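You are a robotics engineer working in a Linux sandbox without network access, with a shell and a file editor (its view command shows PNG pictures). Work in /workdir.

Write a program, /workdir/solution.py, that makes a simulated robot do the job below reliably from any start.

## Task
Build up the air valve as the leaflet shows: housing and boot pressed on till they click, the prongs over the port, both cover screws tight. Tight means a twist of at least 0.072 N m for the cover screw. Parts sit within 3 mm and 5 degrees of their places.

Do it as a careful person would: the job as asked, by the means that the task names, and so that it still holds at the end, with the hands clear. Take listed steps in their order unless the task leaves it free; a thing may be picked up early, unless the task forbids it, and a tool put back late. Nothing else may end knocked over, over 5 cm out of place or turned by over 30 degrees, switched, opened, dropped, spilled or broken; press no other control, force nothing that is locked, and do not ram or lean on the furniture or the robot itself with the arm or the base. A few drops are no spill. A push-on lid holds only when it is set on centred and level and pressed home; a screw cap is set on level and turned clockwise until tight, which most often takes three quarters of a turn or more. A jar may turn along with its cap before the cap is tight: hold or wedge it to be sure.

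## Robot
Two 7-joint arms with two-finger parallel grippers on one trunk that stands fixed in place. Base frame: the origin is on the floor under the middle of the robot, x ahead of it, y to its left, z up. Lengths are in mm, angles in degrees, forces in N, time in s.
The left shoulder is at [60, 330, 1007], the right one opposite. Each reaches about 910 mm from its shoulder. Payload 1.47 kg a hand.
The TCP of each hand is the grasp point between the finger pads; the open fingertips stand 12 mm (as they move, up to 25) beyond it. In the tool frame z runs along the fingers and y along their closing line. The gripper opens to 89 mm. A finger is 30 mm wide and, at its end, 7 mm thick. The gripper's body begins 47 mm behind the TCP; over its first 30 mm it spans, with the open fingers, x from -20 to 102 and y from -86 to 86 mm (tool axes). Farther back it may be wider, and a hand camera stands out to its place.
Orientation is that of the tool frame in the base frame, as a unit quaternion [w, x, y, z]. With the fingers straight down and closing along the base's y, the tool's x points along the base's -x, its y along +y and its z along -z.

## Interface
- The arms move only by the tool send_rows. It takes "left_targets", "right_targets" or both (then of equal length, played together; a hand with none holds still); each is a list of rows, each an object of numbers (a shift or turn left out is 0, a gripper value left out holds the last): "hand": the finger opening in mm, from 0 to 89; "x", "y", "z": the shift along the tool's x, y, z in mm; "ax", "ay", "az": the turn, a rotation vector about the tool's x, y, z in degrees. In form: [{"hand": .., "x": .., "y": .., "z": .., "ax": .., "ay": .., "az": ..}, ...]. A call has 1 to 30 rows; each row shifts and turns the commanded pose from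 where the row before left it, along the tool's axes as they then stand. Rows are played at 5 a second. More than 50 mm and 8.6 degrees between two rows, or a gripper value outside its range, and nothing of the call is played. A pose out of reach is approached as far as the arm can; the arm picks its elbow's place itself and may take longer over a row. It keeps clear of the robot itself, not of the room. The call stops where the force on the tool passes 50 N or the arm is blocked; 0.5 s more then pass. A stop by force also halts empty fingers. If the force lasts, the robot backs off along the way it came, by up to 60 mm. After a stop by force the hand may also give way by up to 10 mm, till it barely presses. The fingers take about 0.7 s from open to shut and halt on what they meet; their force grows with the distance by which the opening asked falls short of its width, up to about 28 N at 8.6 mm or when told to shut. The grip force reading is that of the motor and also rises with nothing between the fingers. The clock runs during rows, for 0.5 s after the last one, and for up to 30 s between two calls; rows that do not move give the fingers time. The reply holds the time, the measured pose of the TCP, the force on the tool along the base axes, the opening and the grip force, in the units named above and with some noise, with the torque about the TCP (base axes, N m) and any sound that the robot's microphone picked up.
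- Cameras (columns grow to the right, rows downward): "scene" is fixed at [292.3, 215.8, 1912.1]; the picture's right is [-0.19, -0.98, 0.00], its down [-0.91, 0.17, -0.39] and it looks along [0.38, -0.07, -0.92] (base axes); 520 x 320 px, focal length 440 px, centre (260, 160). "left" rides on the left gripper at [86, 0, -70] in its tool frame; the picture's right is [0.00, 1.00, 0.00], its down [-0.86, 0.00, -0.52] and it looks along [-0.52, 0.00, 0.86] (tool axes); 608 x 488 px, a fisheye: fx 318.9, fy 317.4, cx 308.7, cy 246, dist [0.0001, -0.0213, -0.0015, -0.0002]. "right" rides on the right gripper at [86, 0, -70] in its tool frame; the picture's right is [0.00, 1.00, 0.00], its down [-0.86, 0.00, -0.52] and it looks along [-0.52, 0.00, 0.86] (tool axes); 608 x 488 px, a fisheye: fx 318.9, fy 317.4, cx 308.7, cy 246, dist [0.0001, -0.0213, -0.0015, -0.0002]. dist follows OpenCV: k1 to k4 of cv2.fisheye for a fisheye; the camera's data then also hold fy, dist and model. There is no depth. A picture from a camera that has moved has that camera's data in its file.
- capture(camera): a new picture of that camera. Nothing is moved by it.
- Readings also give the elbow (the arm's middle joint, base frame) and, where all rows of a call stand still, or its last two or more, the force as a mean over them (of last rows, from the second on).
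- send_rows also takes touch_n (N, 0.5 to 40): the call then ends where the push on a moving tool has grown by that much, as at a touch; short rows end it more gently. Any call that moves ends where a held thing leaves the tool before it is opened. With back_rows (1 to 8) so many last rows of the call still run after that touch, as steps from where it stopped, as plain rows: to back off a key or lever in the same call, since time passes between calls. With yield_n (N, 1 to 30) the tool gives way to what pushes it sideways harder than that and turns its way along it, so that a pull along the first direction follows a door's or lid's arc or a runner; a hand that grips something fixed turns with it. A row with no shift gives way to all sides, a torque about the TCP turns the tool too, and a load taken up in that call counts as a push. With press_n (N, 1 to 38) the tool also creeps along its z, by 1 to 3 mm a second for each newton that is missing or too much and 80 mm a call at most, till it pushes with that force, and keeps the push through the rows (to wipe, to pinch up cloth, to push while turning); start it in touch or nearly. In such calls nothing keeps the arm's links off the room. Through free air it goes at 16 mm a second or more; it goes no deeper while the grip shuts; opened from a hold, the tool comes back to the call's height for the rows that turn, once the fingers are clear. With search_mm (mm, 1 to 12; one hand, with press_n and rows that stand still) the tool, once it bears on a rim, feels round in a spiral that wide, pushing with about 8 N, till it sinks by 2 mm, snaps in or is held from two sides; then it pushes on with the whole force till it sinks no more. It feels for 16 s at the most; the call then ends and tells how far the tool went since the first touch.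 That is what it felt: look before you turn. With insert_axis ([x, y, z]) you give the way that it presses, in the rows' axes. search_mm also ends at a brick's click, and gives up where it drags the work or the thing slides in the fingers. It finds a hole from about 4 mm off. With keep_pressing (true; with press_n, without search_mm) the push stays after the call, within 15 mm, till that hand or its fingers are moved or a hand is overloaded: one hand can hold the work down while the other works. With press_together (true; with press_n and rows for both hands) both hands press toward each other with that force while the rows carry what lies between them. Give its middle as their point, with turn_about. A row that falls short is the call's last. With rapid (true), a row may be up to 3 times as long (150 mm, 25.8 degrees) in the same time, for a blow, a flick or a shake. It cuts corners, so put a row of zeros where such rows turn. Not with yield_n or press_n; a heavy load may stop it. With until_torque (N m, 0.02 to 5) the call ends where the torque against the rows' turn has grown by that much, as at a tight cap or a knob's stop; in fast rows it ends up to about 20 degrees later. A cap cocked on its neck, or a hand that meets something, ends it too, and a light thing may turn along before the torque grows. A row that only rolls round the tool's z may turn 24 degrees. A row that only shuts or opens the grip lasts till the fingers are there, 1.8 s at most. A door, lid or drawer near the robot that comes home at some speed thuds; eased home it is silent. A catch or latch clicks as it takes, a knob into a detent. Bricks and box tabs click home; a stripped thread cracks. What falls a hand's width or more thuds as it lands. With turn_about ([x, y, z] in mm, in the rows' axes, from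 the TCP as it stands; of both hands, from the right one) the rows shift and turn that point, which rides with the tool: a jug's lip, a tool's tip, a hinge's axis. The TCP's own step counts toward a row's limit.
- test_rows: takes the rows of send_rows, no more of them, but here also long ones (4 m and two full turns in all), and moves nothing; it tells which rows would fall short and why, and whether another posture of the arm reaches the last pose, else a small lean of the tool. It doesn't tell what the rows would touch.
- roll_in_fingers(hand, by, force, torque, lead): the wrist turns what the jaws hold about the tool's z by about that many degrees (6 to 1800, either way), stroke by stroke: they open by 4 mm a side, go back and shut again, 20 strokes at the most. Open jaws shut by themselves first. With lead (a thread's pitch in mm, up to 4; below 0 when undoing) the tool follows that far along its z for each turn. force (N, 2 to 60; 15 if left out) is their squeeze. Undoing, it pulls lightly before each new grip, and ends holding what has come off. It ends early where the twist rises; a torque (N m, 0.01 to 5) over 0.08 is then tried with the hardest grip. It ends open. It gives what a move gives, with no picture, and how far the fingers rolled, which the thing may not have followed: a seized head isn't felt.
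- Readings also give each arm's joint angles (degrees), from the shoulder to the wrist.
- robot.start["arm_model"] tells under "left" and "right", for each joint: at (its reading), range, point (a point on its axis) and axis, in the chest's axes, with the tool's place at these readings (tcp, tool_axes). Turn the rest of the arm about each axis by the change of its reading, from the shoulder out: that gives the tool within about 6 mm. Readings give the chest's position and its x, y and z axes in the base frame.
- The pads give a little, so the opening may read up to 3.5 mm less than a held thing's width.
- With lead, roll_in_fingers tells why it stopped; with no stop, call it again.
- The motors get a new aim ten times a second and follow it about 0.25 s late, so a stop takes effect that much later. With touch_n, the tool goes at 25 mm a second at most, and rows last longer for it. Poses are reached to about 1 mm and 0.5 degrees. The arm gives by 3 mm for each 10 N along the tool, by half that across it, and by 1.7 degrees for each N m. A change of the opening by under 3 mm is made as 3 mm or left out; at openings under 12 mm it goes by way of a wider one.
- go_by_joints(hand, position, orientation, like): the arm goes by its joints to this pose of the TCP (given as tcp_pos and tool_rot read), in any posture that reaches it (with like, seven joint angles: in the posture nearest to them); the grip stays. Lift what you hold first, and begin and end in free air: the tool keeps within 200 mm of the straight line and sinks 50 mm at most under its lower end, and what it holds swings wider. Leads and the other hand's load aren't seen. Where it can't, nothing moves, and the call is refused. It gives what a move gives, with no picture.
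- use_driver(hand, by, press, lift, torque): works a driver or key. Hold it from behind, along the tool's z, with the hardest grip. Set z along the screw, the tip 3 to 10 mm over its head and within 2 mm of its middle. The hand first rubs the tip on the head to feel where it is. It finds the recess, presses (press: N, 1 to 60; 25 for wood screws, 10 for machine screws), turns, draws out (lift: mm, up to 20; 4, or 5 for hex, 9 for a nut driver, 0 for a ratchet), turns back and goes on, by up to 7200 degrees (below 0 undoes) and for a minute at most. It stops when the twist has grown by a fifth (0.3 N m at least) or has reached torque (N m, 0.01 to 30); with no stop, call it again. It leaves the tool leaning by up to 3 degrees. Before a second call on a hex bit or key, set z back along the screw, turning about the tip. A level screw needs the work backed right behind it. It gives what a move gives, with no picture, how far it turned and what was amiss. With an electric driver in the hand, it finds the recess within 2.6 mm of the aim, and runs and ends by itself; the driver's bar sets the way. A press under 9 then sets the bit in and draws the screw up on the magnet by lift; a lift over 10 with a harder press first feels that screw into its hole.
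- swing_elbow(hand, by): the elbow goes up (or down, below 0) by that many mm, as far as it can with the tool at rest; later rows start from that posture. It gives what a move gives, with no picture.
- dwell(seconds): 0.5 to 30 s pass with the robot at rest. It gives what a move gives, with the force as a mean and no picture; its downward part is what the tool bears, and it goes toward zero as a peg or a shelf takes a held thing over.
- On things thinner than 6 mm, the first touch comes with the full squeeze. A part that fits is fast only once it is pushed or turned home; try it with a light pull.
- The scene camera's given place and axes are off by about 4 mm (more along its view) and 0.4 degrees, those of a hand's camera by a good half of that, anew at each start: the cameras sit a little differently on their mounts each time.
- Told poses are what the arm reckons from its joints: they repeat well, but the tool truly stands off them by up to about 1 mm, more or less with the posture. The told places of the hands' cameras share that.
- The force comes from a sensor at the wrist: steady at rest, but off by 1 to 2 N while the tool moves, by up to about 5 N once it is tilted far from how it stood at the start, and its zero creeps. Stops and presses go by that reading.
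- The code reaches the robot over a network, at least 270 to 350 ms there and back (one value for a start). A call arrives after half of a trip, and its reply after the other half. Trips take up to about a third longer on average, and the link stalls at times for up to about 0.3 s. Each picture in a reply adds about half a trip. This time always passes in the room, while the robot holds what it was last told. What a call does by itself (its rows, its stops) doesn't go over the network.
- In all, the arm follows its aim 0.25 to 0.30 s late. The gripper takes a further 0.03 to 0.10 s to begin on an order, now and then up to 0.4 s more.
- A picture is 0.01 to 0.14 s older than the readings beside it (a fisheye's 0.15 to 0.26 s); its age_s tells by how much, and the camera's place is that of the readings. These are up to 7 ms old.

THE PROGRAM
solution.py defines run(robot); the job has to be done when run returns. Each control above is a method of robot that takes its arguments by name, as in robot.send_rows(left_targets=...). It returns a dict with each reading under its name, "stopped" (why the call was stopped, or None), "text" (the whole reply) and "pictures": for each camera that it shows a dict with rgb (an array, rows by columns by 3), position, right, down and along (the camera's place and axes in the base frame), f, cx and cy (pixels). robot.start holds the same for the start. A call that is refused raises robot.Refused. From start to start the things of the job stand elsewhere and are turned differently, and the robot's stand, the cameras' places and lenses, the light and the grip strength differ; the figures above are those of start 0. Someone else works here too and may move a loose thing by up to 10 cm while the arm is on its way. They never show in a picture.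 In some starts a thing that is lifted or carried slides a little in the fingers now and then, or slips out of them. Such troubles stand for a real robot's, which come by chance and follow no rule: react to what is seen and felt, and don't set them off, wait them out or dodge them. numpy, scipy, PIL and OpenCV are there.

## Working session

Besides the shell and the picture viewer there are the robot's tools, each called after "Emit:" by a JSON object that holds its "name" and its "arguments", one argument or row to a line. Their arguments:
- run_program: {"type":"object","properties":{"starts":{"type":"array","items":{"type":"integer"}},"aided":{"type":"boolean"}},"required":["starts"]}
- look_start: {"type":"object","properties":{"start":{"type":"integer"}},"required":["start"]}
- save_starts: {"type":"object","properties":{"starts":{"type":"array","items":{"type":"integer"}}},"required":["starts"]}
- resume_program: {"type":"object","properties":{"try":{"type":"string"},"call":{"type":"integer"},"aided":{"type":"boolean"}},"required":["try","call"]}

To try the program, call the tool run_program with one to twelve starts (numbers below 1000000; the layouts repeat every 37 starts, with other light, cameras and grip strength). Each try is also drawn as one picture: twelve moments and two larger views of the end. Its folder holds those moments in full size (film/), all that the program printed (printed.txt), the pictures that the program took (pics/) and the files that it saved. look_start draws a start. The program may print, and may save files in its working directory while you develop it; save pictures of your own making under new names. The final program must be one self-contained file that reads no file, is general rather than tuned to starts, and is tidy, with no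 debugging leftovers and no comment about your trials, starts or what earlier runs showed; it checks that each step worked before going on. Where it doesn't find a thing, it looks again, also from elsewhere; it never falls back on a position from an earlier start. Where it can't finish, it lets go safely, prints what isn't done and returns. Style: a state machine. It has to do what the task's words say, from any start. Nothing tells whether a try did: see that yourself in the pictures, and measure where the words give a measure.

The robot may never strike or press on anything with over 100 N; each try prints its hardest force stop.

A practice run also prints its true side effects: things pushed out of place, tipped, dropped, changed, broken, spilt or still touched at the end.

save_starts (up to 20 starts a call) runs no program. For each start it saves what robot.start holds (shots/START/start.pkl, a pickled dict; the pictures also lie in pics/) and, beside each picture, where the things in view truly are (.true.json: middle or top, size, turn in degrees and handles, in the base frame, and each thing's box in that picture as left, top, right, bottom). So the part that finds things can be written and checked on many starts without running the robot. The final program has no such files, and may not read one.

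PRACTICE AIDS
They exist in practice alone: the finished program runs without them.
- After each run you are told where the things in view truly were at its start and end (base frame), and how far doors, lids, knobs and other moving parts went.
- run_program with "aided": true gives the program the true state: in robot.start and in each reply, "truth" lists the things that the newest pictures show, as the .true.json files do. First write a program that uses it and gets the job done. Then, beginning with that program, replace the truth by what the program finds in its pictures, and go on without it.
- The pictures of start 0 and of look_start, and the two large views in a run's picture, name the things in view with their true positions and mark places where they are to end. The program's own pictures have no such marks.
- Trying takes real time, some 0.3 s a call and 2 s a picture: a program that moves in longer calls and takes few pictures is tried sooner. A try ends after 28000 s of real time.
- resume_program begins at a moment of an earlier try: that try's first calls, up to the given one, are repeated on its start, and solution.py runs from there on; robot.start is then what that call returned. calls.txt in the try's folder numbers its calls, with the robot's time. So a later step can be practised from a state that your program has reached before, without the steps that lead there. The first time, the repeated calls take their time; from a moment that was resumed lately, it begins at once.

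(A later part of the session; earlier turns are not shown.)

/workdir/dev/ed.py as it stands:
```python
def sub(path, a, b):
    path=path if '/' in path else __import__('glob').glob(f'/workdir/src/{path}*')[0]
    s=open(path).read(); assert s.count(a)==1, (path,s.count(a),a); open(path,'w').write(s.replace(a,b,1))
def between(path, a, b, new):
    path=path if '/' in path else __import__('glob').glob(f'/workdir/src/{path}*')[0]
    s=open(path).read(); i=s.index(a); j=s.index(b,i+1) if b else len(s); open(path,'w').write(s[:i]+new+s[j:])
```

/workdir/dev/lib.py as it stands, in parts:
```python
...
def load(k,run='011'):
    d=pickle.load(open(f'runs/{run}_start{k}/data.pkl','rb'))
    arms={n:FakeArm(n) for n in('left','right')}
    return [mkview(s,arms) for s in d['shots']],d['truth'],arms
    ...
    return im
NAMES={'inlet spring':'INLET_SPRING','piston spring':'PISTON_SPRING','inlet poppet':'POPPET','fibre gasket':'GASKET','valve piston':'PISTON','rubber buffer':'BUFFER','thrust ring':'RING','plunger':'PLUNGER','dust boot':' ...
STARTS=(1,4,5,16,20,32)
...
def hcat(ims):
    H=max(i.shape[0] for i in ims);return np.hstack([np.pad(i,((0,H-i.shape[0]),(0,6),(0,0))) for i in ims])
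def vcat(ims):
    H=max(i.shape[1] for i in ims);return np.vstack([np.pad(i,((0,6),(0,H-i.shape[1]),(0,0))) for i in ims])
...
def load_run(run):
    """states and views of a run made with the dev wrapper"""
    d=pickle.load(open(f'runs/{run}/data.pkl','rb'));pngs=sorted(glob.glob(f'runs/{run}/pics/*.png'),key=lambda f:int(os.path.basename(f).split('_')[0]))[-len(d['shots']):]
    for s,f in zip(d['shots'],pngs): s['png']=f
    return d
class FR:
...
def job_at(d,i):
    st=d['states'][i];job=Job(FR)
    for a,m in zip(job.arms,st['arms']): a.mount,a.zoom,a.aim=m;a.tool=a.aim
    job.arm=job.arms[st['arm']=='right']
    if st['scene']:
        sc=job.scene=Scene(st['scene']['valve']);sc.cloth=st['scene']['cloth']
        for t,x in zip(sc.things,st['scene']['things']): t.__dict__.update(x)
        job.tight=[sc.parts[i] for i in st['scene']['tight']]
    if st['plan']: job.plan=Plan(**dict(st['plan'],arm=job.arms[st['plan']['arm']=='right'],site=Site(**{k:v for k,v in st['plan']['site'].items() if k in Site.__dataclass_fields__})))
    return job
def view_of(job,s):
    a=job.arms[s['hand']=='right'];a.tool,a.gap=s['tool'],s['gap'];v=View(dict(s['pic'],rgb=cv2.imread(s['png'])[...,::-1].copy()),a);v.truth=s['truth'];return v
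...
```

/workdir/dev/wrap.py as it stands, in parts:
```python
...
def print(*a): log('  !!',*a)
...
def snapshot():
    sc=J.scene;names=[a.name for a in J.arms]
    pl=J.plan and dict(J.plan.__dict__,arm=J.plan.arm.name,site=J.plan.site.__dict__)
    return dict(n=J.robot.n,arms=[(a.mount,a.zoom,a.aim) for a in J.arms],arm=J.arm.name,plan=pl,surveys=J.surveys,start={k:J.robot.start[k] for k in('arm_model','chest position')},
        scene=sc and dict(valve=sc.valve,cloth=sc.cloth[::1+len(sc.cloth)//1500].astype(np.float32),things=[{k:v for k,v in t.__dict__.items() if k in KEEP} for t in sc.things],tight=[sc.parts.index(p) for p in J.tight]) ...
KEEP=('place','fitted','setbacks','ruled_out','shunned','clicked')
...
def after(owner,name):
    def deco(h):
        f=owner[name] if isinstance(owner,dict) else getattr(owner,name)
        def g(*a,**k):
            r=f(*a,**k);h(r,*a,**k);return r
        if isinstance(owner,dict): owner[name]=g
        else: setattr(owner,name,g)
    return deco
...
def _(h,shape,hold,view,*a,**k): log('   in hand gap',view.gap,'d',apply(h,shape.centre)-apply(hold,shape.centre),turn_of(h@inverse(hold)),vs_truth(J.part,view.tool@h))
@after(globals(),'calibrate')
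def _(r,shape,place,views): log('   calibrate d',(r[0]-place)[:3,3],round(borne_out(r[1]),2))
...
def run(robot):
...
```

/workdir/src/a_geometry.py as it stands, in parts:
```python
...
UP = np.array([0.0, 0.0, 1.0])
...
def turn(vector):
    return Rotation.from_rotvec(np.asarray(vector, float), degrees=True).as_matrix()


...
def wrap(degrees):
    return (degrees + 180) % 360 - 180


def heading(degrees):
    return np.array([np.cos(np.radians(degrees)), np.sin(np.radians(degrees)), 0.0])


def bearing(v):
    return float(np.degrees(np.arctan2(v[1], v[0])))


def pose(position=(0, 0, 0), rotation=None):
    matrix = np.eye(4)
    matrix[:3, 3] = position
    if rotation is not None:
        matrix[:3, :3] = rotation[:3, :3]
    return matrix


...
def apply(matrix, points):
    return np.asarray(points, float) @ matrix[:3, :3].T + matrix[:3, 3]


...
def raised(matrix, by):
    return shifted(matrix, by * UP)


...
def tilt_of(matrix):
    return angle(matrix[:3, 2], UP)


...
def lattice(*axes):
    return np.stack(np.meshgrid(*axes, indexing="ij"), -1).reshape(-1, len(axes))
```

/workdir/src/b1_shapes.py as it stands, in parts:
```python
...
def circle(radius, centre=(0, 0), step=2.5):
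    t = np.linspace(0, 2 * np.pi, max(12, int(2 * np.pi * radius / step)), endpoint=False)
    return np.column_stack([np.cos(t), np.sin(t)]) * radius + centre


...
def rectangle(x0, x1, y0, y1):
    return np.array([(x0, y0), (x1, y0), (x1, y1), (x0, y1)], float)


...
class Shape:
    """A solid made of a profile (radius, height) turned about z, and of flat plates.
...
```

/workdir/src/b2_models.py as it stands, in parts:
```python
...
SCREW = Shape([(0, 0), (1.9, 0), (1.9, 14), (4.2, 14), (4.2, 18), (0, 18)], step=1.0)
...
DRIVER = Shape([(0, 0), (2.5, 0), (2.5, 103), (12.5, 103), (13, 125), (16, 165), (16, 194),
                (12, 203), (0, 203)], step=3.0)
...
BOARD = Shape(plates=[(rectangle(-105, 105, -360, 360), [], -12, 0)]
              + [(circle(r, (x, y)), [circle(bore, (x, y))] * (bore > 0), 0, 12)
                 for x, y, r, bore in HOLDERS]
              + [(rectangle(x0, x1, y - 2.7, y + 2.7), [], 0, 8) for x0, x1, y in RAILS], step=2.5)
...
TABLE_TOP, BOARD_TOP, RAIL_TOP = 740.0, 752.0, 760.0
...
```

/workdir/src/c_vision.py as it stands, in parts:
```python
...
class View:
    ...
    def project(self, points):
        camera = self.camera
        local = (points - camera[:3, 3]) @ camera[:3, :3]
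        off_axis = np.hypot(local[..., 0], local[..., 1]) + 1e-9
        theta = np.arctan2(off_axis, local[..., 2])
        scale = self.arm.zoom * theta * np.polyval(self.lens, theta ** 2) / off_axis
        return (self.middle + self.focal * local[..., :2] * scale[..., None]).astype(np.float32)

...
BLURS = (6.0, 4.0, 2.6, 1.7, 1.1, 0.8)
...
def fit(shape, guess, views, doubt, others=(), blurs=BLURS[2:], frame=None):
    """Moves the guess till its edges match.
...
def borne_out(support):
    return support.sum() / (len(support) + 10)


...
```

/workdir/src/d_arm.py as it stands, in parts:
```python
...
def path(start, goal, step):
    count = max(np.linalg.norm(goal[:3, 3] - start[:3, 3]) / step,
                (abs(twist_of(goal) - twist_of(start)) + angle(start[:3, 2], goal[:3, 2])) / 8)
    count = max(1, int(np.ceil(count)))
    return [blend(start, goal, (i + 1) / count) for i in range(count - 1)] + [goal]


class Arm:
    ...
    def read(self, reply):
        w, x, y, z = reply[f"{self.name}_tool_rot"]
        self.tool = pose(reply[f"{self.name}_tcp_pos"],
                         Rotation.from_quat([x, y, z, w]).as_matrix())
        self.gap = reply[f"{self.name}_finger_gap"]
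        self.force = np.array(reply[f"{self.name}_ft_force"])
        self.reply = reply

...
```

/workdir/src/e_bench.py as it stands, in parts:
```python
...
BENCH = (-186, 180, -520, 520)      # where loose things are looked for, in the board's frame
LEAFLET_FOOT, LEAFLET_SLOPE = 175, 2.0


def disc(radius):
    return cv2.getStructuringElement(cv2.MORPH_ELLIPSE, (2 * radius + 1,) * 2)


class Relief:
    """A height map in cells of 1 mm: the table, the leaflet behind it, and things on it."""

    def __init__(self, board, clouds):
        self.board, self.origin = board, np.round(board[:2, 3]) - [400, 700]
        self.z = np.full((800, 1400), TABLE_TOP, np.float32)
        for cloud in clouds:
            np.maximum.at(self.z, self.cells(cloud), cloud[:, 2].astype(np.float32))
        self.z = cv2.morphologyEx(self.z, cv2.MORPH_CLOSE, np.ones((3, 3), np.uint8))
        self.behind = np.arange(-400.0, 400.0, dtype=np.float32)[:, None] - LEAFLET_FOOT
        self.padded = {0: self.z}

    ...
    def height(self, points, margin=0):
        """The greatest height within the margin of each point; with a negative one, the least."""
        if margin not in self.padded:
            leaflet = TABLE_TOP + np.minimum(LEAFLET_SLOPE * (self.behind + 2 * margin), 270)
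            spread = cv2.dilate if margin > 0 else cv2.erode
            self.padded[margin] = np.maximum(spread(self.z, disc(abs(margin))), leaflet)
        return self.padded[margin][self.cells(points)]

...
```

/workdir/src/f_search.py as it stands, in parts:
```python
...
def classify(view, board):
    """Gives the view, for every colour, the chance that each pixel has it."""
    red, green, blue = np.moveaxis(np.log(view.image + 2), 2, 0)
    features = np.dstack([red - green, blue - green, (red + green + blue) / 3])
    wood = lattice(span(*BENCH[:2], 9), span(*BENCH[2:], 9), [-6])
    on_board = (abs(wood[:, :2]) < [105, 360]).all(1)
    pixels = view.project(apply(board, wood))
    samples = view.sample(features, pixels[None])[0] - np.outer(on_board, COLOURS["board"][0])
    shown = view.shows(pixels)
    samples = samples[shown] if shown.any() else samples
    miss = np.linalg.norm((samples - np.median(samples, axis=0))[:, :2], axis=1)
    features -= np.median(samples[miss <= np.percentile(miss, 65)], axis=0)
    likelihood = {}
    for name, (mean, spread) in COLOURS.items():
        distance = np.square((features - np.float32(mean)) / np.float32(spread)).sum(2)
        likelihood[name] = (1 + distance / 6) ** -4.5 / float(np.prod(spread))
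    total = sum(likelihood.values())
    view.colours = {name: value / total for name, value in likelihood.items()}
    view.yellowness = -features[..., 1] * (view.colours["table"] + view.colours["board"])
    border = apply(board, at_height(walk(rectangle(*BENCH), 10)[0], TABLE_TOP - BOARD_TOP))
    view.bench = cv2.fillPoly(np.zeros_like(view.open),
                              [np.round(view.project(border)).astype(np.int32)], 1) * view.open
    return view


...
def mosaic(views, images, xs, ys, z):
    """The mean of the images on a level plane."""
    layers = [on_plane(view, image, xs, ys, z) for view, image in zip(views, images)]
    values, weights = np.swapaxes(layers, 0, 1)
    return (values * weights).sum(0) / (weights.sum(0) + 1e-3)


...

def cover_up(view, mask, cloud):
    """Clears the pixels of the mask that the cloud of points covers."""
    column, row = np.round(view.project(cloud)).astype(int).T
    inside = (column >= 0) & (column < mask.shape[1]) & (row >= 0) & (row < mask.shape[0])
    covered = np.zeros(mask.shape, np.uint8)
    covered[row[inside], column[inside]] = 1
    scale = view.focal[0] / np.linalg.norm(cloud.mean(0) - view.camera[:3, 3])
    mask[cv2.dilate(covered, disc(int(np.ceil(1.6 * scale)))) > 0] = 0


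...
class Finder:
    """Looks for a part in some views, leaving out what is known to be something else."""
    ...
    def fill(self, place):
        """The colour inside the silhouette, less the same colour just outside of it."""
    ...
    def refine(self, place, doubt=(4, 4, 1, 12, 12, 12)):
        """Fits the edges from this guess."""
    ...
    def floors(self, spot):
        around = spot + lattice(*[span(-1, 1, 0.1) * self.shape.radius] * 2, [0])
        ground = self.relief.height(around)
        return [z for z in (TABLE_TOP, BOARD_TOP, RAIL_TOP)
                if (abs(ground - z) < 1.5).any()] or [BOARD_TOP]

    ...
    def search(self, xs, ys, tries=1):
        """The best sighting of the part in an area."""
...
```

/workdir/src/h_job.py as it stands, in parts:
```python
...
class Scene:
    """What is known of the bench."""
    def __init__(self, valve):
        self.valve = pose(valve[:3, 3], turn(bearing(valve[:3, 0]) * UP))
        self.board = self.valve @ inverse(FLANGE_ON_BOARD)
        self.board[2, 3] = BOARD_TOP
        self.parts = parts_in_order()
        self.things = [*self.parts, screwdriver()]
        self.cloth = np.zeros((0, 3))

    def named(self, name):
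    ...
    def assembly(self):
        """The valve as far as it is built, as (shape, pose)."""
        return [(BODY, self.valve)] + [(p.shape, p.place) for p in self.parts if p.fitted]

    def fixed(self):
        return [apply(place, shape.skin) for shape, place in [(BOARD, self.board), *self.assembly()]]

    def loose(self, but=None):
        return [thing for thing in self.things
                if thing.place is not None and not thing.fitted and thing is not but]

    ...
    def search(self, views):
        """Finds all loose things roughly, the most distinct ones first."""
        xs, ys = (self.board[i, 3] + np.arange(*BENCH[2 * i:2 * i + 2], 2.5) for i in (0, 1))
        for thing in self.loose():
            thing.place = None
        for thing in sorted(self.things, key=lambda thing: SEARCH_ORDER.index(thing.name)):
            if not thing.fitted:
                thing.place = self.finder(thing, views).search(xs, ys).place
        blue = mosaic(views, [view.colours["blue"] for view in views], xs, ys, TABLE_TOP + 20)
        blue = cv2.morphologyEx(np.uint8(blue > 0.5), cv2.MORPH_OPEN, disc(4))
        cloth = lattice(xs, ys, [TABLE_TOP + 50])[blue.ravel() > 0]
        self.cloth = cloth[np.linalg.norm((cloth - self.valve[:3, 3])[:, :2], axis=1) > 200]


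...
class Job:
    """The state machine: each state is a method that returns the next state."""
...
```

```bash
cd /workdir; cat > dev/data.py <<'E'
exec(open('/workdir/dev/lib.py').read())
def run_of(k): return os.path.basename(sorted(glob.glob(f'runs/03[2345]_start{k}'))[0])
def surveyed(k,colours=True):
    d=load_run(run_of(k));job=job_at(d,1)
    sv=[s for s in d['shots'] if s['name']=='survey'][:8];V=[view_of(job,s) for s in sv]
    if colours: V=[classify(v,job.scene.board) for v in V]
    T={}
    for s in d['shots']:
        if s['state']<=1:
            for t in s['truth']: T[(t['name'],tuple(t['centre']))]=t
    return job,V,list(T.values())
def true_scene(k):
    """job whose things lie where they truly do"""
    D=pickle.load(open('dev/layouts.pkl','rb'))[k];job=Job(FR);job.scene=sc=Scene(D['valve']);sc.cloth=D['cloth']
    for t,p in zip(sc.things,D['places']): t.place=p
    return job
E
cat > /tmp/a.py <<'E'
exec(open('/workdir/dev/data.py').read())
OUT={}
for k in range(37):
    job,V,T=surveyed(k);sc=job.scene;r0=Relief(sc.board,sc.fixed());used=[];o=f'{k} B{sc.board[:2,3].round()} '
    for p in sc.things:
        ts=[t for t in T if t['name'].endswith(p.name) and not any(t is u for u in used)]
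        if not ts: o+=f' MISSING {p.name}';p.place=None;continue
        t=ts[0];used.append(t);c=np.array(t['centre'],float)
        if p.shape is DRIVER: p.place=pose(sc.board[:3,3]+[-75,-327,2.5],turn([-86,0,0]));continue
        tilt=80.7 if p.shape is SCREW and abs(t['tilt']-80)<3 else t['tilt']
        F=Finder(p,V,r0,[]);G=[]
        if tilt%180==0: hs=[0]
        else: hs=range(0,360,15)
        for h in hs:
          for dy in ([0] if p.shape.round or tilt==0 else (-6,0,6)):
            R=turn(heading(h)*tilt)@turn(UP*(t['yaw']+90+dy)*(not p.shape.round));pts=p.shape.skin@R.T;g=pose(c-(pts.min(0)+pts.max(0))/2,R)
            if tilt in(0,80.7,90,180):
                lo=apply(g,p.shape.skin)[:,2].min();g=raised(g,min((740,752,760),key=lambda z:abs(z-lo))-lo)
            G.append(g)
        if len(G)>1:
            G=sorted(G,key=lambda g:-F.fill(g))[:8]
            S=max((F.refine(g,(.7,.7,.3,1,1,8) if tilt in(80.7,90) else (1,1,1,6,6,6)) for g in G),key=lambda s:s.merit);p.place=S.place
            o+=f"\n    {p.name} {(c-sc.board[:3,3]).round()} t{t['tilt']}/{tilt_of(p.place):.0f} yaw{t['yaw']} bearing {bearing(p.place[:3,2]):.0f} f{S.fill:.2f} s{S.sharpness:.2f} u{S.unsupported:.1f}"
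        else: p.place=G[0]
    xs, ys = (sc.board[i, 3] + np.arange(*BENCH[2 * i:2 * i + 2], 2.5) for i in (0, 1))
    blue = mosaic(V, [view.colours["blue"] for view in V], xs, ys, TABLE_TOP + 20)
    blue = cv2.morphologyEx(np.uint8(blue > 0.5), cv2.MORPH_OPEN, disc(4));cloth = lattice(xs, ys, [TABLE_TOP + 50])[blue.ravel() > 0]
    OUT[k]=dict(valve=sc.valve,places=[t.place for t in sc.things],cloth=cloth[np.linalg.norm((cloth - sc.valve[:3, 3])[:, :2], axis=1) > 200],truth=T)
    print(o,flush=True)
pickle.dump(OUT,open('dev/layouts.pkl','wb'))
E
OMP_NUM_THREADS=1 python3 /tmp/a.py > /tmp/lay.txt 2>&1 &
cat > /tmp/b.py <<'E'
exec(open('/workdir/dev/data.py').read())
ims=[]
for k in range(37):
    job,V,T=surveyed(k,False);B=job.scene.board[:3,3]
    xs=B[0]+np.arange(260,100,-2.);ys=B[1]+np.arange(520,-560,-2.)
    im=np.dstack([mosaic(V,[v.image[...,c] for v in V],xs,ys,740) for c in (2,1,0)])
    im=(255*(np.clip(im,0,255)/255)**.7).astype(np.uint8).copy()
    cv2.line(im,(0,(260-176)//2),(540,(260-176)//2),(0,255,0),1);cv2.putText(im,str(k),(2,14),0,.5,(0,255,255))
    ims.append(im)
ims+= [ims[0]*0]*2
cv2.imwrite('v/a.png',hcat([vcat(ims[i:i+13]) for i in (0,13,26)]))
E
OMP_NUM_THREADS=1 python3 /tmp/b.py; wait; grep -v '^ .*zzz' /tmp/lay.txt | cut -c1-110 | tr -s ' ' | sed 's/cover screw/S/;s/bearing/b/' | tr '\n' '|' | sed 's/|\([0-9]\)/\n\1/g'
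```

```text
0 B[695. 129.] | S [-110. -67. -9.] t80/81 yaw-174.0 b 100 f1.25 s0.65 u0.1| S [95. -4. 3.] t80/81 yaw-91.0 b 30 f1.36 s0.68 u0.1
1 B[646. 79.] | inlet spring [130. 272. 0.] t90/91 yaw92.0 b 178 f1.12 s0.85 u0.3| piston housing [122. 159. 23.] t23/19 yaw-88.0 b -152 f0.92 s0.41 u3.3| S [134. 52. -9.] t80/81 yaw152.0 b -85 f1.71 s1.00 u0.2| S [-78. -86. 3.] t80/81 yaw171.0 b -63 f1.73 s0.80 u0.1
2 B[695. 130.] | S [145. -80. -9.] t80/81 yaw14.0 b 137 f2.04 s1.24 u0.1| S [-135. 146. -9.] t80/81 yaw-89.0 b 140 f1.88 s1.02 u0.2
3 B[645. 80.] | S [ 135. -102. -8.] t79/81 yaw89.0 b -89 f2.21 s1.09 u0.1| S [146. -20. -9.] t80/81 yaw125.0 b -105 f2.29 s0.89 u0.1
4 B[645. -20.] | valve piston [ 82. 379. 13.] t27/27 yaw-125.0 b 91 f1.48 s1.11 u1.6| S [-110. 5. -3.] t21/21 yaw155.0 b -17 f2.40 s1.81 u0.5| S [ 133. -297. -9.] t80/81 yaw169.0 b -69 f2.32 s1.29 u0.0
5 B[595. 130.] | top cover [-141. -19. 8.] t12/11 yaw-101.0 b 179 f1.43 s1.05 u0.8| S [132. -54. -9.] t80/81 yaw124.0 b -106 f2.35 s1.18 u0.0| S [ 114. -201. -9.] t80/81 yaw35.0 b -57 f1.94 s1.03 u0.0| dust boot [ -4. -371. 5.] t31/30 yaw127.0 b -89 f1.21 s0.73 u1.2
6 B[545. -69.] | S [-138. -176. -9.] t80/81 yaw-112.0 b 4 f1.89 s1.03 u0.0| S [149. -67. -9.] t80/81 yaw-30.0 b 98 f2.21 s1.26 u0.2| dust boot [ 41. -374. 5.] t28/26 yaw97.0 b -91 f1.06 s0.95 u-0.5
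7 B[595. 30.] | piston spring [-132. 174. 2.] t90/88 yaw-87.0 b -175 f1.43 s1.41 u0.6| S [-130. -95. -9.] t80/81 yaw130.0 b -112 f2.17 s0.82 u0.0| S [ 99. -243. 3.] t80/81 yaw-106.0 b 30 f1.50 s0.85 u0.1
8 B[545. -20.] | S [-141. -211. -9.] t80/81 yaw-140.0 b 104 f2.10 s0.65 u0.2| S [ -17. -100. 4.] t79/81 yaw-107.0 b 70 f1.46 s0.66 u0.1
9 B[645. -70.] | S [-78. -53. 3.] t80/81 yaw-87.0 b 144 f1.45 s0.71 u0.2| S [ 83. -24. 3.] t80/81 yaw-75.0 b 45 f1.63 s0.98 u0.0| dust boot [ -40. -376. 4.] t25/24 yaw-49.0 b -92 f1.13 s1.02 u-0.1
10 B[595. 31.] | S [ 130. -130. -9.] t80/81 yaw156.0 b 26 f2.26 s1.06 u0.0| S [-140. -141. -9.] t80/81 yaw-172.0 b 68 f2.15 s1.12 u0.3
11 B[595. -70.] | S [ 132. -101. -9.] t80/81 yaw-142.0 b -11 f2.14 s0.99 u0.1| S [-119. -96. -9.] t80/81 yaw137.0 b -173 f2.20 s1.10 u0.0
12 B[595. 30.] | S [ 142. -263. -9.] t80/81 yaw-90.0 b 135 f1.83 s0.93 u0.1| S [-145. 12. -9.] t80/81 yaw122.0 b -120 f1.92 s0.76 u0.0
13 B[595. -20.] | S [ 136. -314. -9.] t80/81 yaw-68.0 b 64 f2.25 s1.06 u0.0| S [148. 11. -9.] t80/81 yaw54.0 b -74 f2.24 s1.08 u0.2
14 B[695. 81.] | S [ 116. -225. -9.] t80/81 yaw-22.0 b -77 f1.81 s1.11 u0.1| S [154. -27. -9.] t80/81 yaw127.0 b 3 f1.65 s0.99 u0.1
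15 B[695. 130.] | inlet spring [-129. 100. 0.] t90/89 yaw90.0 b -178 f1.36 s1.37 u0.3| S [ 150. -236. -9.] t80/81 yaw-82.0 b 143 f1.82 s0.98 u0.0| S [ 148. -196. -9.] t80/81 yaw1.0 b 131 f2.05 s0.89 u0.1
16 B[645. -69.] | piston spring [-146. 98. 2.] t90/90 yaw89.0 b 179 f1.48 s1.22 u0.6| S [-126. -105. -9.] t80/81 yaw-155.0 b 86 f2.40 s1.07 u0.0| S [-140. -39. -9.] t80/81 yaw63.0 b -176 f2.23 s0.86 u0.1| dust boot [ -83. -373. 5.] t30/28 yaw-60.0 b -89 f1.27 s1.20 u0.8
17 B[596. -20.] | S [ 118. -231. -9.] t80/81 yaw92.0 b -35 f2.33 s1.09 u0.1| S [ 129. -138. -9.] t80/81 yaw4.0 b -117 f2.24 s1.13 u0.1
18 B[645. 30.] | S [79. 24. 3.] t80/81 yaw85.0 b -33 f1.66 s1.02 u0.2| S [ 131. -189. -8.] t79/81 yaw-134.0 b 50 f2.33 s0.99 u0.0
19 B[545. -70.] | inlet spring [-137. 223. 0.] t90/89 yaw90.0 b 2 f1.43 s1.13 u0.5| S [98. 45. 3.] t80/81 yaw17.0 b 130 f1.72 s0.88 u0.3| S [ 91. -27. 3.] t80/81 yaw-6.0 b -133 f1.81 s0.77 u0.0| dust boot [ -67. -370. 6.] t35/36 yaw136.0 b -96 f1.17 s0.98 u-0.0
20 B[545. 30.] | piston spring [-134. 185. 2.] t90/92 yaw-89.0 b 0 f1.45 s1.37 u0.8| S [ 137. -277. -9.] t80/81 yaw-2.0 b -117 f2.15 s1.16 u0.0| S [84. 74. 3.] t80/81 yaw117.0 b -17 f1.08 s0.67 u0.1
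21 B[645. -20.] | inlet spring [-138. 351. 0.] t90/92 yaw-87.0 b 6 f1.40 s1.08 u0.7| piston housing [-94. 188. 29.] t3/1 yaw-146.0 b -59 f0.93 s0.51 u11.4| S [ 157. -234. -8.] t79/81 yaw22.0 b -166 f2.11 s0.92 u0.0| S [-130. -144. -9.] t80/81 yaw-178.0 b -53 f2.28 s1.08 u0.0
22 B[645. 30.] | valve piston [ 39. 381. 12.] t32/32 yaw32.0 b 91 f1.37 s1.03 u0.9| S [ 138. -292. -9.] t80/81 yaw-90.0 b 142 f2.47 s1.43 u0.0| S [ 86. -11. 3.] t80/81 yaw59.0 b -63 f1.73 s1.33 u0.2
23 B[696. 81.] | inlet spring [-133. 196. 0.] t90/90 yaw87.0 b 176 f1.41 s1.11 u0.7| S [ -40. -100. 3.] t80/81 yaw151.0 b 22 f1.41 s0.79 u0.3| S [ 130. -305. -9.] t80/81 yaw-120.0 b -1 f2.28 s1.06 u0.2
24 B[595. 130.] | S [-147. -132. -8.] t79/81 yaw-158.0 b 25 f2.26 s1.00 u0.1| S [147. -89. -9.] t80/81 yaw-75.0 b 163 f2.07 s1.09 u0.2
25 B[695. -19.] | piston spring [ 33. 401. 2.] t90/92 yaw-175.0 b -86 f1.40 s1.09 u0.6| S [ 139. -203. -8.] t79/81 yaw-167.0 b 6 f2.32 s0.99 u0.2| S [ 142. -280. -9.] t80/81 yaw-52.0 b 65 f2.31 s0.94 u0.1| dust boot [ -23. -375. 4.] t27/25 yaw169.0 b -90 f1.27 s1.13 u-0.6
26 B[595. -70.] | piston spring [-142. 227. 2.] t90/89 yaw-87.0 b -179 f1.40 s1.14 u0.6| S [-142. -36. -9.] t80/81 yaw-106.0 b 126 f1.95 s1.05 u0.0| S [-134. 5. -9.] t80/81 yaw-142.0 b 93 f2.08 s0.81 u0.0
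27 B[695. -19.] | S [ 138. -227. -8.] t79/81 yaw150.0 b -31 f2.38 s1.22 u0.2| S [83. 12. 4.] t79/81 yaw-99.0 b 83 f1.92 s1.16 u0.0
28 B[694. 81.] | S [ 153. -167. -9.] t80/81 yaw-35.0 b -163 f2.17 s1.24 u0.2| S [-115. -126. -9.] t80/81 yaw-68.0 b 170 f2.01 s1.31 u0.2
29 B[644. 30.] | S [ 137. -189. -8.] t79/81 yaw-171.0 b 7 f2.41 s1.30 u0.1| S [-123. -38. -9.] t80/81 yaw94.0 b 39 f2.37 s0.98 u0.1| dust boot [ -26. -371. 5.] t33/34 yaw178.0 b -94 f1.24 s1.06 u1.5
30 B[645. -20.] | inlet spring [131. 379. 0.] t90/90 yaw-54.0 b -142 f1.40 s0.99 u0.1| S [90. -7. 3.] t80/81 yaw-15.0 b 114 f1.49 s0.65 u0.2| S [ 146. -365. -9.] t80/81 yaw-109.0 b 128 f2.51 s0.84 u0.0
31 B[596. -20.] | top cover [116. 18. 13.] t14/12 yaw-90.0 b 3 f1.28 s1.01 u0.6| S [-153. -15. -9.] t80/81 yaw-148.0 b -18 f2.04 s1.05 u0.2| S [-142. -94. -9.] t80/81 yaw-163.0 b 77 f2.29 s0.86 u0.1
32 B[695. -20.] | S [ 78. -15. 4.] t79/81 yaw-76.0 b 108 f1.45 s1.03 u0.1
33 B[545. 31.] | S [128. 51. -8.] t79/81 yaw73.0 b -101 f2.29 s1.18 u0.2| S [ 137. -204. -8.] t79/81 yaw161.0 b -18 f2.44 s1.03 u0.2
34 B[645. -70.] | S [-87. -61. 3.] t80/81 yaw147.0 b -97 f1.42 s0.88 u0.1| S [137. -48. -9.] t80/81 yaw140.0 b -91 f2.18 s0.90 u0.1| dust boot [ 23. -375. 4.] t26/25 yaw-70.0 b -90 f1.20 s1.29 u0.2
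35 B[595. 31.] | S [132. -7. -9.] t80/81 yaw-136.0 b -20 f2.11 s0.88 u0.0| S [114. 75. -9.] t80/81 yaw0.0 b -101 f1.77 s0.76 u0.2
36 B[645. 130.] | S [ 128. -278. -9.] t80/81 yaw-58.0 b 70 f1.77 s0.90 u0.0| S [-35. -94. 4.] t79/81 yaw103.0 b -81 f1.98 s0.82 u0.2|
```

View /workdir/v/a.png

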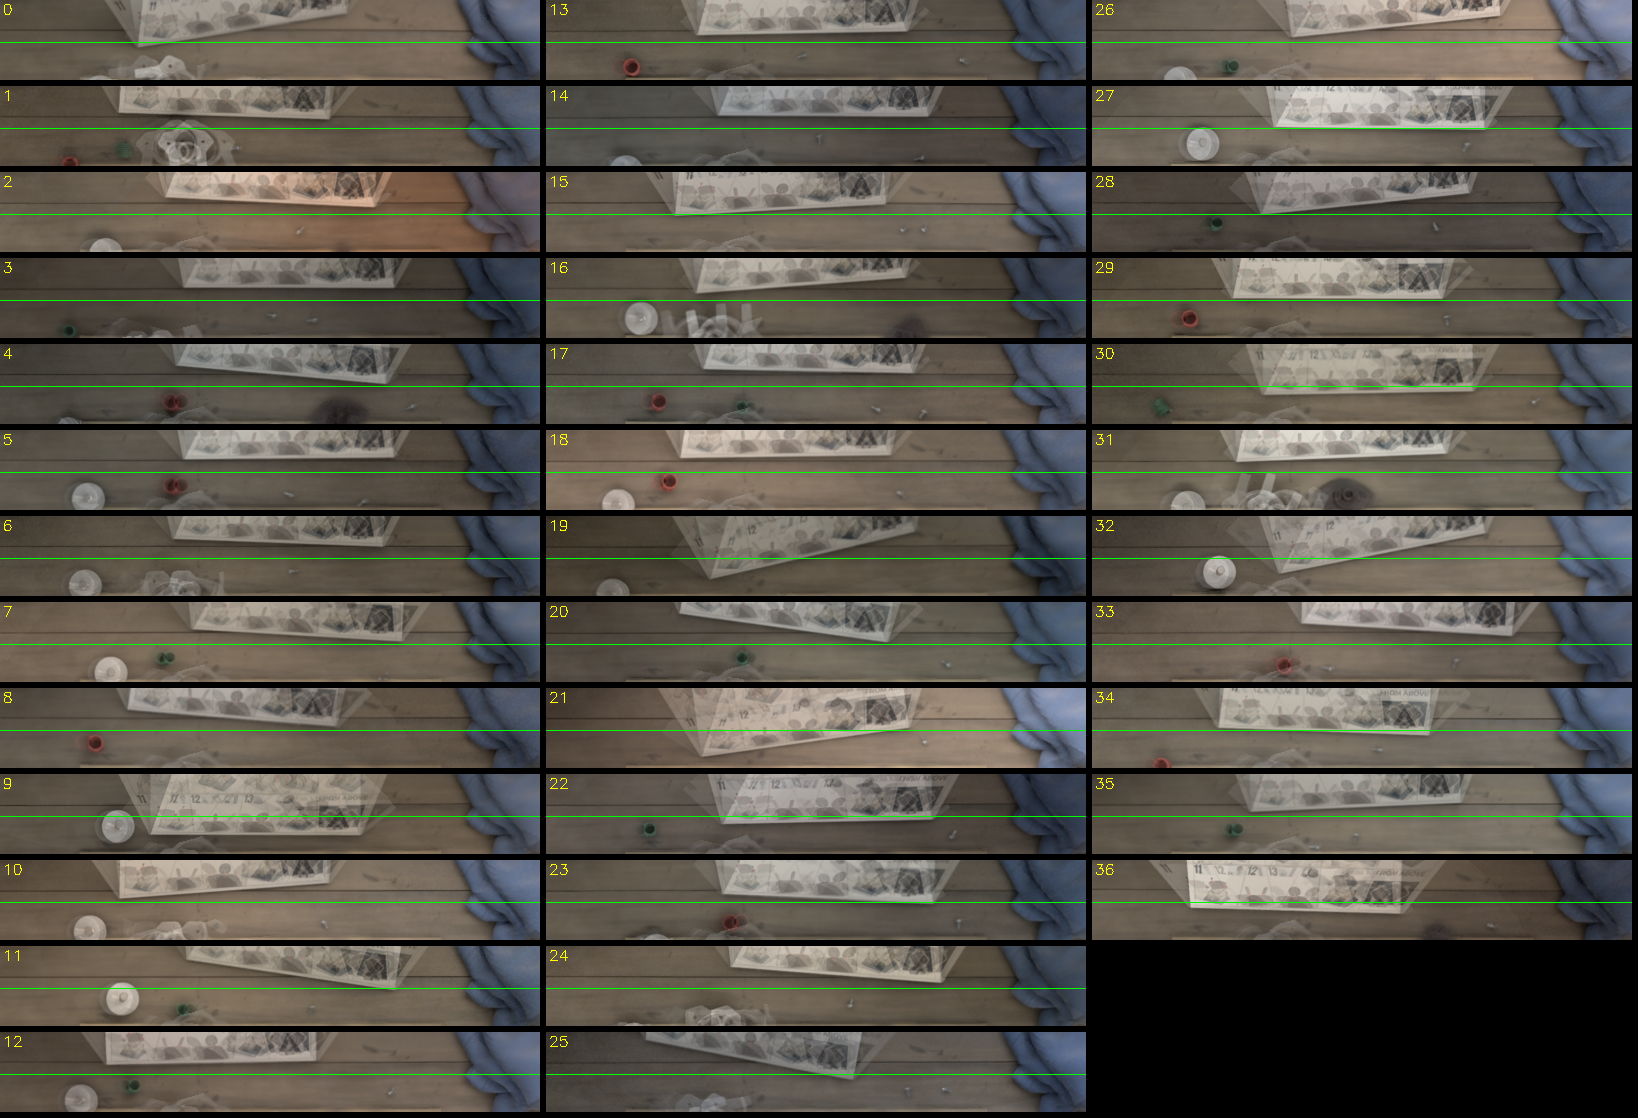

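```bash
cd /workdir; cat > /tmp/e.py <<'E'
exec(open('/workdir/dev/ed.py').read())
sub('b2','TABLE_TOP, BOARD_TOP','''LEAFLET = Shape(plates=[(rectangle(0, 297, -210, 210), [], 0, 0)], step=3.0)
LEAFLET_LEAN = turn([0, -63, 0])
TABLE_TOP, BOARD_TOP''')
sub('f_','''    view.yellowness =''','''    view.brightness = features[..., 2].copy()
    view.yellowness =''')
sub('f_','''def cover_up(''','''def find_leaflet(views, board):
    """The pose of the leaflet, from the step in brightness at its foot."""
    xs, ys = board[0, 3] + np.arange(60, 330, 3.0), board[1, 3] + np.arange(-600, 600, 3.0)
    light = mosaic(views, [np.clip(view.brightness, 0, 0.7) for view in views], xs, ys, TABLE_TOP)
    cells = lattice(np.arange(-120, 121, 3.0), np.arange(-240, 241, 3.0), [0])
    best = (-np.inf, None)
    for yaw in np.arange(-21, 22, 1.5):
        x, y, _ = (cells @ turn(yaw * UP)).T.reshape(3, 81, 161)
        foot = np.where(abs(y) < 210, np.sign(x), -1.0 * (x > 0)) * (abs(x) < 12) * (abs(y) < 240)
        score = cv2.filter2D(light, -1, foot.astype(np.float32), borderType=cv2.BORDER_REPLICATE)
        i, j = np.unravel_index(score.argmax(), score.shape)
        if score[i, j] > best[0]:
            best = (score[i, j], pose([xs[i], ys[j], TABLE_TOP], turn(yaw * UP) @ LEAFLET_LEAN))
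    return best[1]


def cover_up(''')
E
python3 /tmp/e.py
cat > /tmp/b.py <<'E'
exec(open('/workdir/dev/data.py').read())
ims=[]
for k in range(37):
    job,V,T=surveyed(k);B=job.scene.board[:3,3];t0=time.time()
    g=find_leaflet(V,job.scene.board);t1=time.time()
    p,q=fit(LEAFLET,g,V,(4,4,.3,.1,5,1),blurs=BLURS,frame=pose(g[:3,3],turn(bearing(g[:3,0])*UP)))
    print(k,(g[:3,3]-B).round(),round(bearing(g[:3,0]),1),'fit',(p-g)[:3,3].round(1),round(bearing(p[:3,0]),1),round(tilt_of(p),1),round(borne_out(q),2),round(t1-t0,1),round(time.time()-t1,1))
    if k in(9,21,25):
        for v in V[1:3]+V[5:6]:
            im=v.rgb[...,::-1].copy()
            for u in v.project(apply(p,LEAFLET.edges[0])): cv2.circle(im,tuple(int(x) for x in u),1,(0,255,0),-1)
            ims.append(im[:300])
cv2.imwrite('v/a.png',vcat([hcat(ims[i:i+3]) for i in (0,3,6)]))
E
OMP_NUM_THREADS=1 python3 /tmp/b.py
```

```text
0 [201.  33. -12.] 9.0 fit [-2.5  5.4  0.2] 8.8 62.4 0.71 0.5 0.2
1 [201.  75. -12.] -1.5 fit [ 0.2 -2.1  0.1] -1.9 62.2 0.83 0.5 0.2
2 [201. -18. -12.] -3.0 fit [-0.8 -0.6  0.3] -2.6 62.1 0.79 0.5 0.2
3 [201. -57. -12.] 0.0 fit [0.5 0.4 0.2] -0.0 62.4 0.82 0.5 0.2
4 [198. -48. -12.] -4.5 fit [1.2 6.3 0.4] -5.0 62.8 0.81 0.5 0.2
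5 [204. -60. -12.] 1.5 fit [0.  3.8 0.2] 0.5 62.8 0.88 0.5 0.2
6 [207. -39. -12.] -1.5 fit [-5.   3.5 -0.1] -1.5 59.8 0.57 0.5 0.2
7 [195. -72. -12.] -3.0 fit [-0.7 -0.   0.3] -3.4 63.2 0.87 0.5 0.2
8 [201.  57. -12.] -4.5 fit [-0.1  0.3 -0.1] -4.6 62.6 0.66 0.5 0.2
9 [138.   9. -12.] 0.0 fit [0.9 1.4 0.5] -0.2 61.3 0.77 0.5 0.2
10 [198.  78. -12.] 4.5 fit [ 1.3 -5.3  0.2] 4.3 62.5 0.9 0.5 0.2
11 [204. -57. -12.] -9.0 fit [-0.4 -2.1  0. ] -8.5 54.4 0.83 0.5 0.1
12 [198.  96. -12.] 1.5 fit [1.5 2.4 0.2] 1.0 63.9 0.64 0.5 0.2
13 [195.   6. -12.] 1.5 fit [-0.6  2.7  0.3] 1.1 63.1 0.8 0.5 0.2
14 [201. -30. -12.] -1.5 fit [-0.5 -3.1  0.2] -0.3 61.5 0.72 0.5 0.2
15 [186.  48. -12.] 3.0 fit [-0.7  3.3  0.1] 3.3 57.3 0.76 0.5 0.2
16 [207.   3. -12.] 4.5 fit [-1.2  8.6  0.2] 4.3 62.2 0.91 0.5 0.1
17 [207.   0. -12.] -1.5 fit [-5.4 -3.6 -0.1] -1.0 59.6 0.57 0.5 0.1
18 [207.  39. -12.] 1.5 fit [-8.   3.4 -0.2] 0.8 56.2 0.68 0.5 0.2
19 [183. -15. -12.] 13.5 fit [-1.3  3.4  0.2] 13.0 65.2 0.71 0.5 0.2
20 [210.  51. -12.] -7.5 fit [-1.1 -5.2  0.5] -7.9 62.2 0.86 0.5 0.1
21 [153.  -3. -12.] 7.5 fit [-0.8  5.1  0.5] 7.9 61.1 0.86 0.5 0.2
22 [165. -42. -12.] 1.5 fit [0.3 0.5 0.3] 1.3 61.8 0.82 0.5 0.2
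23 [183. -42. -12.] -3.0 fit [-1.6 -0.7  0. ] -2.2 61.0 0.64 0.5 0.2
24 [204. -51. -12.] -4.5 fit [-1.3 -8.1  0.3] -4.3 62.4 0.85 0.5 0.2
25 [207. 120. -12.] -10.5 fit [-0.6  1.8  0.5] -10.8 61.7 0.67 0.5 0.1
26 [207. -84. -12.] 6.0 fit [ 0.6 -3.2  0.4] 5.9 63.3 0.73 0.5 0.2
27 [174. -54. -12.] -1.5 fit [ 2.2 -0.1  0.3] -0.7 62.7 0.81 0.5 0.2
28 [195. -18. -12.] 6.0 fit [ 1.5 -7.6  0.3] 5.8 61.4 0.81 0.5 0.2
29 [180.  33. -12.] -1.5 fit [-0.9 -2.7  0.2] -0.2 61.6 0.71 0.5 0.2
30 [162. -30. -12.] 1.5 fit [ 0.6 -0.8  0.4] 1.0 62.0 0.86 0.5 0.2
31 [204.  24. -12.] 3.0 fit [ 1.3 -1.5  0.2] 2.3 62.8 0.89 0.5 0.1
32 [186. -60. -12.] 10.5 fit [-0.1  0.5  0.4] 11.1 62.4 0.86 0.5 0.2
33 [ 207. -105.  -12.] -3.0 fit [-1.3 -3.   0.3] -3.4 63.4 0.78 0.5 0.1
34 [174.  57. -12.] -1.5 fit [-0.   0.8  0.2] -2.1 62.7 0.85 0.5 0.2
35 [195.  -9. -12.] 3.0 fit [-0.8  2.7  0.3] 2.4 63.6 0.82 0.5 0.2
36 [159. 114. -12.] -1.5 fit [ 0.7 -0.9  0.1] -1.7 62.9 0.8 0.5 0.2
```

View /workdir/v/a.png

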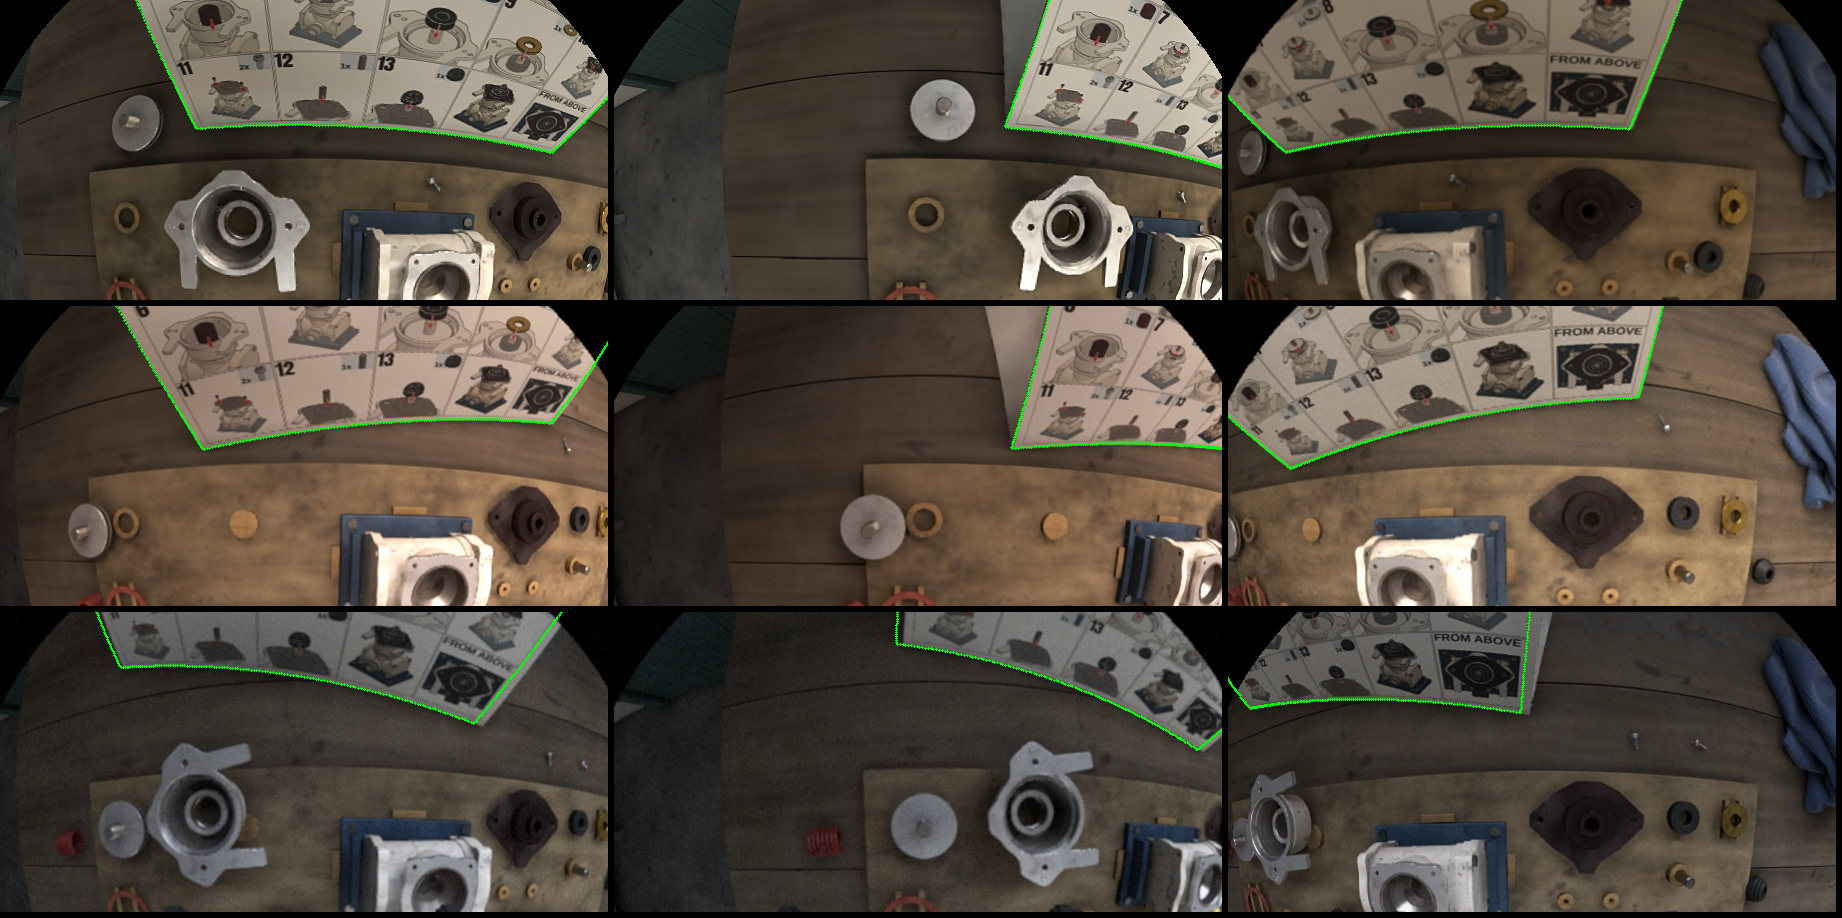

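```bash
cd /workdir; cat > /tmp/e.py <<'E'
exec(open('/workdir/dev/ed.py').read())
sub('b2','turn([0, -63, 0])','turn([0, -62.5, 0])')
sub('f_','''turn(yaw * UP) @ LEAFLET_LEAN))
    return best[1]
''','''turn(yaw * UP) @ LEAFLET_LEAN))
    return fit(LEAFLET, best[1], views, (2, 4, 0.1, 0.1, 0.1, 1), blurs=BLURS)[0]
''')
sub('e_','LEAFLET_FOOT, LEAFLET_SLOPE = 175, 2.0\n','')
sub('e_','the table, the leaflet behind it, and things on it','the table and the things on it')
sub('e_','''        self.behind = np.arange(-400.0, 400.0, dtype=np.float32)[:, None] - LEAFLET_FOOT
''','')
sub('e_','''            leaflet = TABLE_TOP + np.minimum(LEAFLET_SLOPE * (self.behind + 2 * margin), 270)
''','')
sub('e_','np.maximum(spread(self.z, disc(abs(margin))), leaflet)','spread(self.z, disc(abs(margin)))')
sub('h_','''        self.cloth = np.zeros((0, 3))
''','''        self.cloth = self.leaflet = np.zeros((0, 3))
''')
sub('h_','''        return [apply(place, shape.skin) for shape, place in [(BOARD, self.board), *self.assembly()]]
''','''        solids = [(BOARD, self.board), *self.assembly()]
        return [apply(place, shape.skin) for shape, place in solids] + [self.leaflet]
''')
sub('h_','''        for thing in self.loose():
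            thing.place = None
''','''        self.leaflet = apply(find_leaflet(views, self.board), LEAFLET.skin)
        for thing in self.loose():
            thing.place = None
''')
sub('/workdir/dev/data.py',"sc.cloth=D['cloth']","sc.cloth=D['cloth'];sc.leaflet=apply(D['leaflet'],LEAFLET.skin)")
sub('/workdir/dev/wrap.py',"scene=sc and dict(valve=sc.valve,","scene=sc and dict(valve=sc.valve,leaflet=LEAF[0],")
sub('/workdir/dev/wrap.py',"KEEP=(","LEAF=[None]\nKEEP=(")
sub('/workdir/dev/wrap.py',"sc.cloth=st['scene']['cloth']\n","sc.cloth=st['scene']['cloth'];LEAF[0]=st['scene'].get('leaflet')\n        if LEAF[0] is not None: sc.leaflet=apply(LEAF[0],LEAFLET.skin)\n")
sub('/workdir/dev/wrap.py',"@after(globals(),'calibrate')","@after(globals(),'find_leaflet')\ndef _(r,*a): LEAF[0]=r\n@after(globals(),'calibrate')")
sub('/workdir/dev/lib.py',"sc.cloth=st['scene']['cloth']\n","sc.cloth=st['scene']['cloth']\n        if st['scene'].get('leaflet') is not None: sc.leaflet=apply(st['scene']['leaflet'],LEAFLET.skin)\n")
E
python3 /tmp/e.py
cat > /tmp/b.py <<'E'
exec(open('/workdir/dev/data.py').read())
D=pickle.load(open('dev/layouts.pkl','rb'))
for k in range(37):
    job,V,T=surveyed(k);D[k]['leaflet']=find_leaflet(V,job.scene.board)
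pickle.dump(D,open('dev/layouts.pkl','wb'))
E
OMP_NUM_THREADS=1 python3 /tmp/b.py &
cat > /tmp/a.py <<'E'
exec(open('/workdir/dev/data.py').read())
import cProfile,pstats
job,V,T=surveyed(0)
cProfile.run('job.scene.search(V)','/tmp/prof');pstats.Stats('/tmp/prof').sort_stats('cumtime').print_stats(28)
E
OMP_NUM_THREADS=1 python3 /tmp/a.py | cut -c1-130 | tail -36; wait
```

```text
         4910431 function calls in 83.421 seconds

   Ordered by: cumulative time
   List reduced from 277 to 28 due to restriction <28>

   ncalls  tottime  percall  cumtime  percall filename:lineno(function)
        1    0.000    0.000   83.431   83.431 {built-in method builtins.exec}
        1    0.000    0.000   83.431   83.431 <string>:1(<module>)
        1    0.005    0.005   83.431   83.431 src/h_job.py:66(search)
       14    0.010    0.001   80.932    5.781 src/f_search.py:274(search)
       54    0.003    0.000   79.450    1.471 src/f_search.py:248(examine)
       57    0.007    0.000   62.645    1.099 src/f_search.py:250(ranked)
       57    0.196    0.003   62.380    1.094 src/f_search.py:195(match)
    10851   58.045    0.005   58.045    0.005 {matchTemplate}
      112    0.005    0.000   16.744    0.150 src/f_search.py:220(refine)
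      113    0.208    0.002   14.817    0.131 src/c_vision.py:151(fit)
     1760    0.682    0.000   11.822    0.007 src/c_vision.py:98(__init__)
     4008    0.124    0.000    6.386    0.002 src/c_vision.py:86(unhidden)
     1760    1.224    0.001    3.983    0.002 src/b1_shapes.py:137(hides)
    22014    2.564    0.000    3.658    0.000 src/c_vision.py:70(project)
      778    0.326    0.000    3.035    0.004 src/f_search.py:43(on_plane)
    11279    1.356    0.000    2.982    0.000 src/f_search.py:186(silhouette)
       27    0.001    0.000    2.611    0.097 src/f_search.py:230(settle)
    31986    0.372    0.000    2.591    0.000 src/b1_shapes.py:102(distance)
      803    0.029    0.000    2.192    0.003 src/f_search.py:178(patches)
     1760    0.457    0.000    1.970    0.001 src/b1_shapes.py:117(outline)
    90320    1.848    0.000    1.848    0.000 {method 'reduce' of 'numpy.ufunc' objects}
       14    0.001    0.000    1.703    0.122 src/h_job.py:43(finder)
      112    0.036    0.000    1.647    0.015 src/f_search.py:210(fill)
    37029    0.307    0.000    1.575    0.000 src/b1_shapes.py:51(__call__)
       14    0.063    0.005    1.558    0.111 src/f_search.py:137(__init__)
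       18    0.027    0.002    1.505    0.084 src/f_search.py:51(mosaic)
       14    0.075    0.005    1.469    0.105 src/f_search.py:151(spots)
     7476    0.306    0.000    1.453    0.000 src/c_vision.py:131(match)
```

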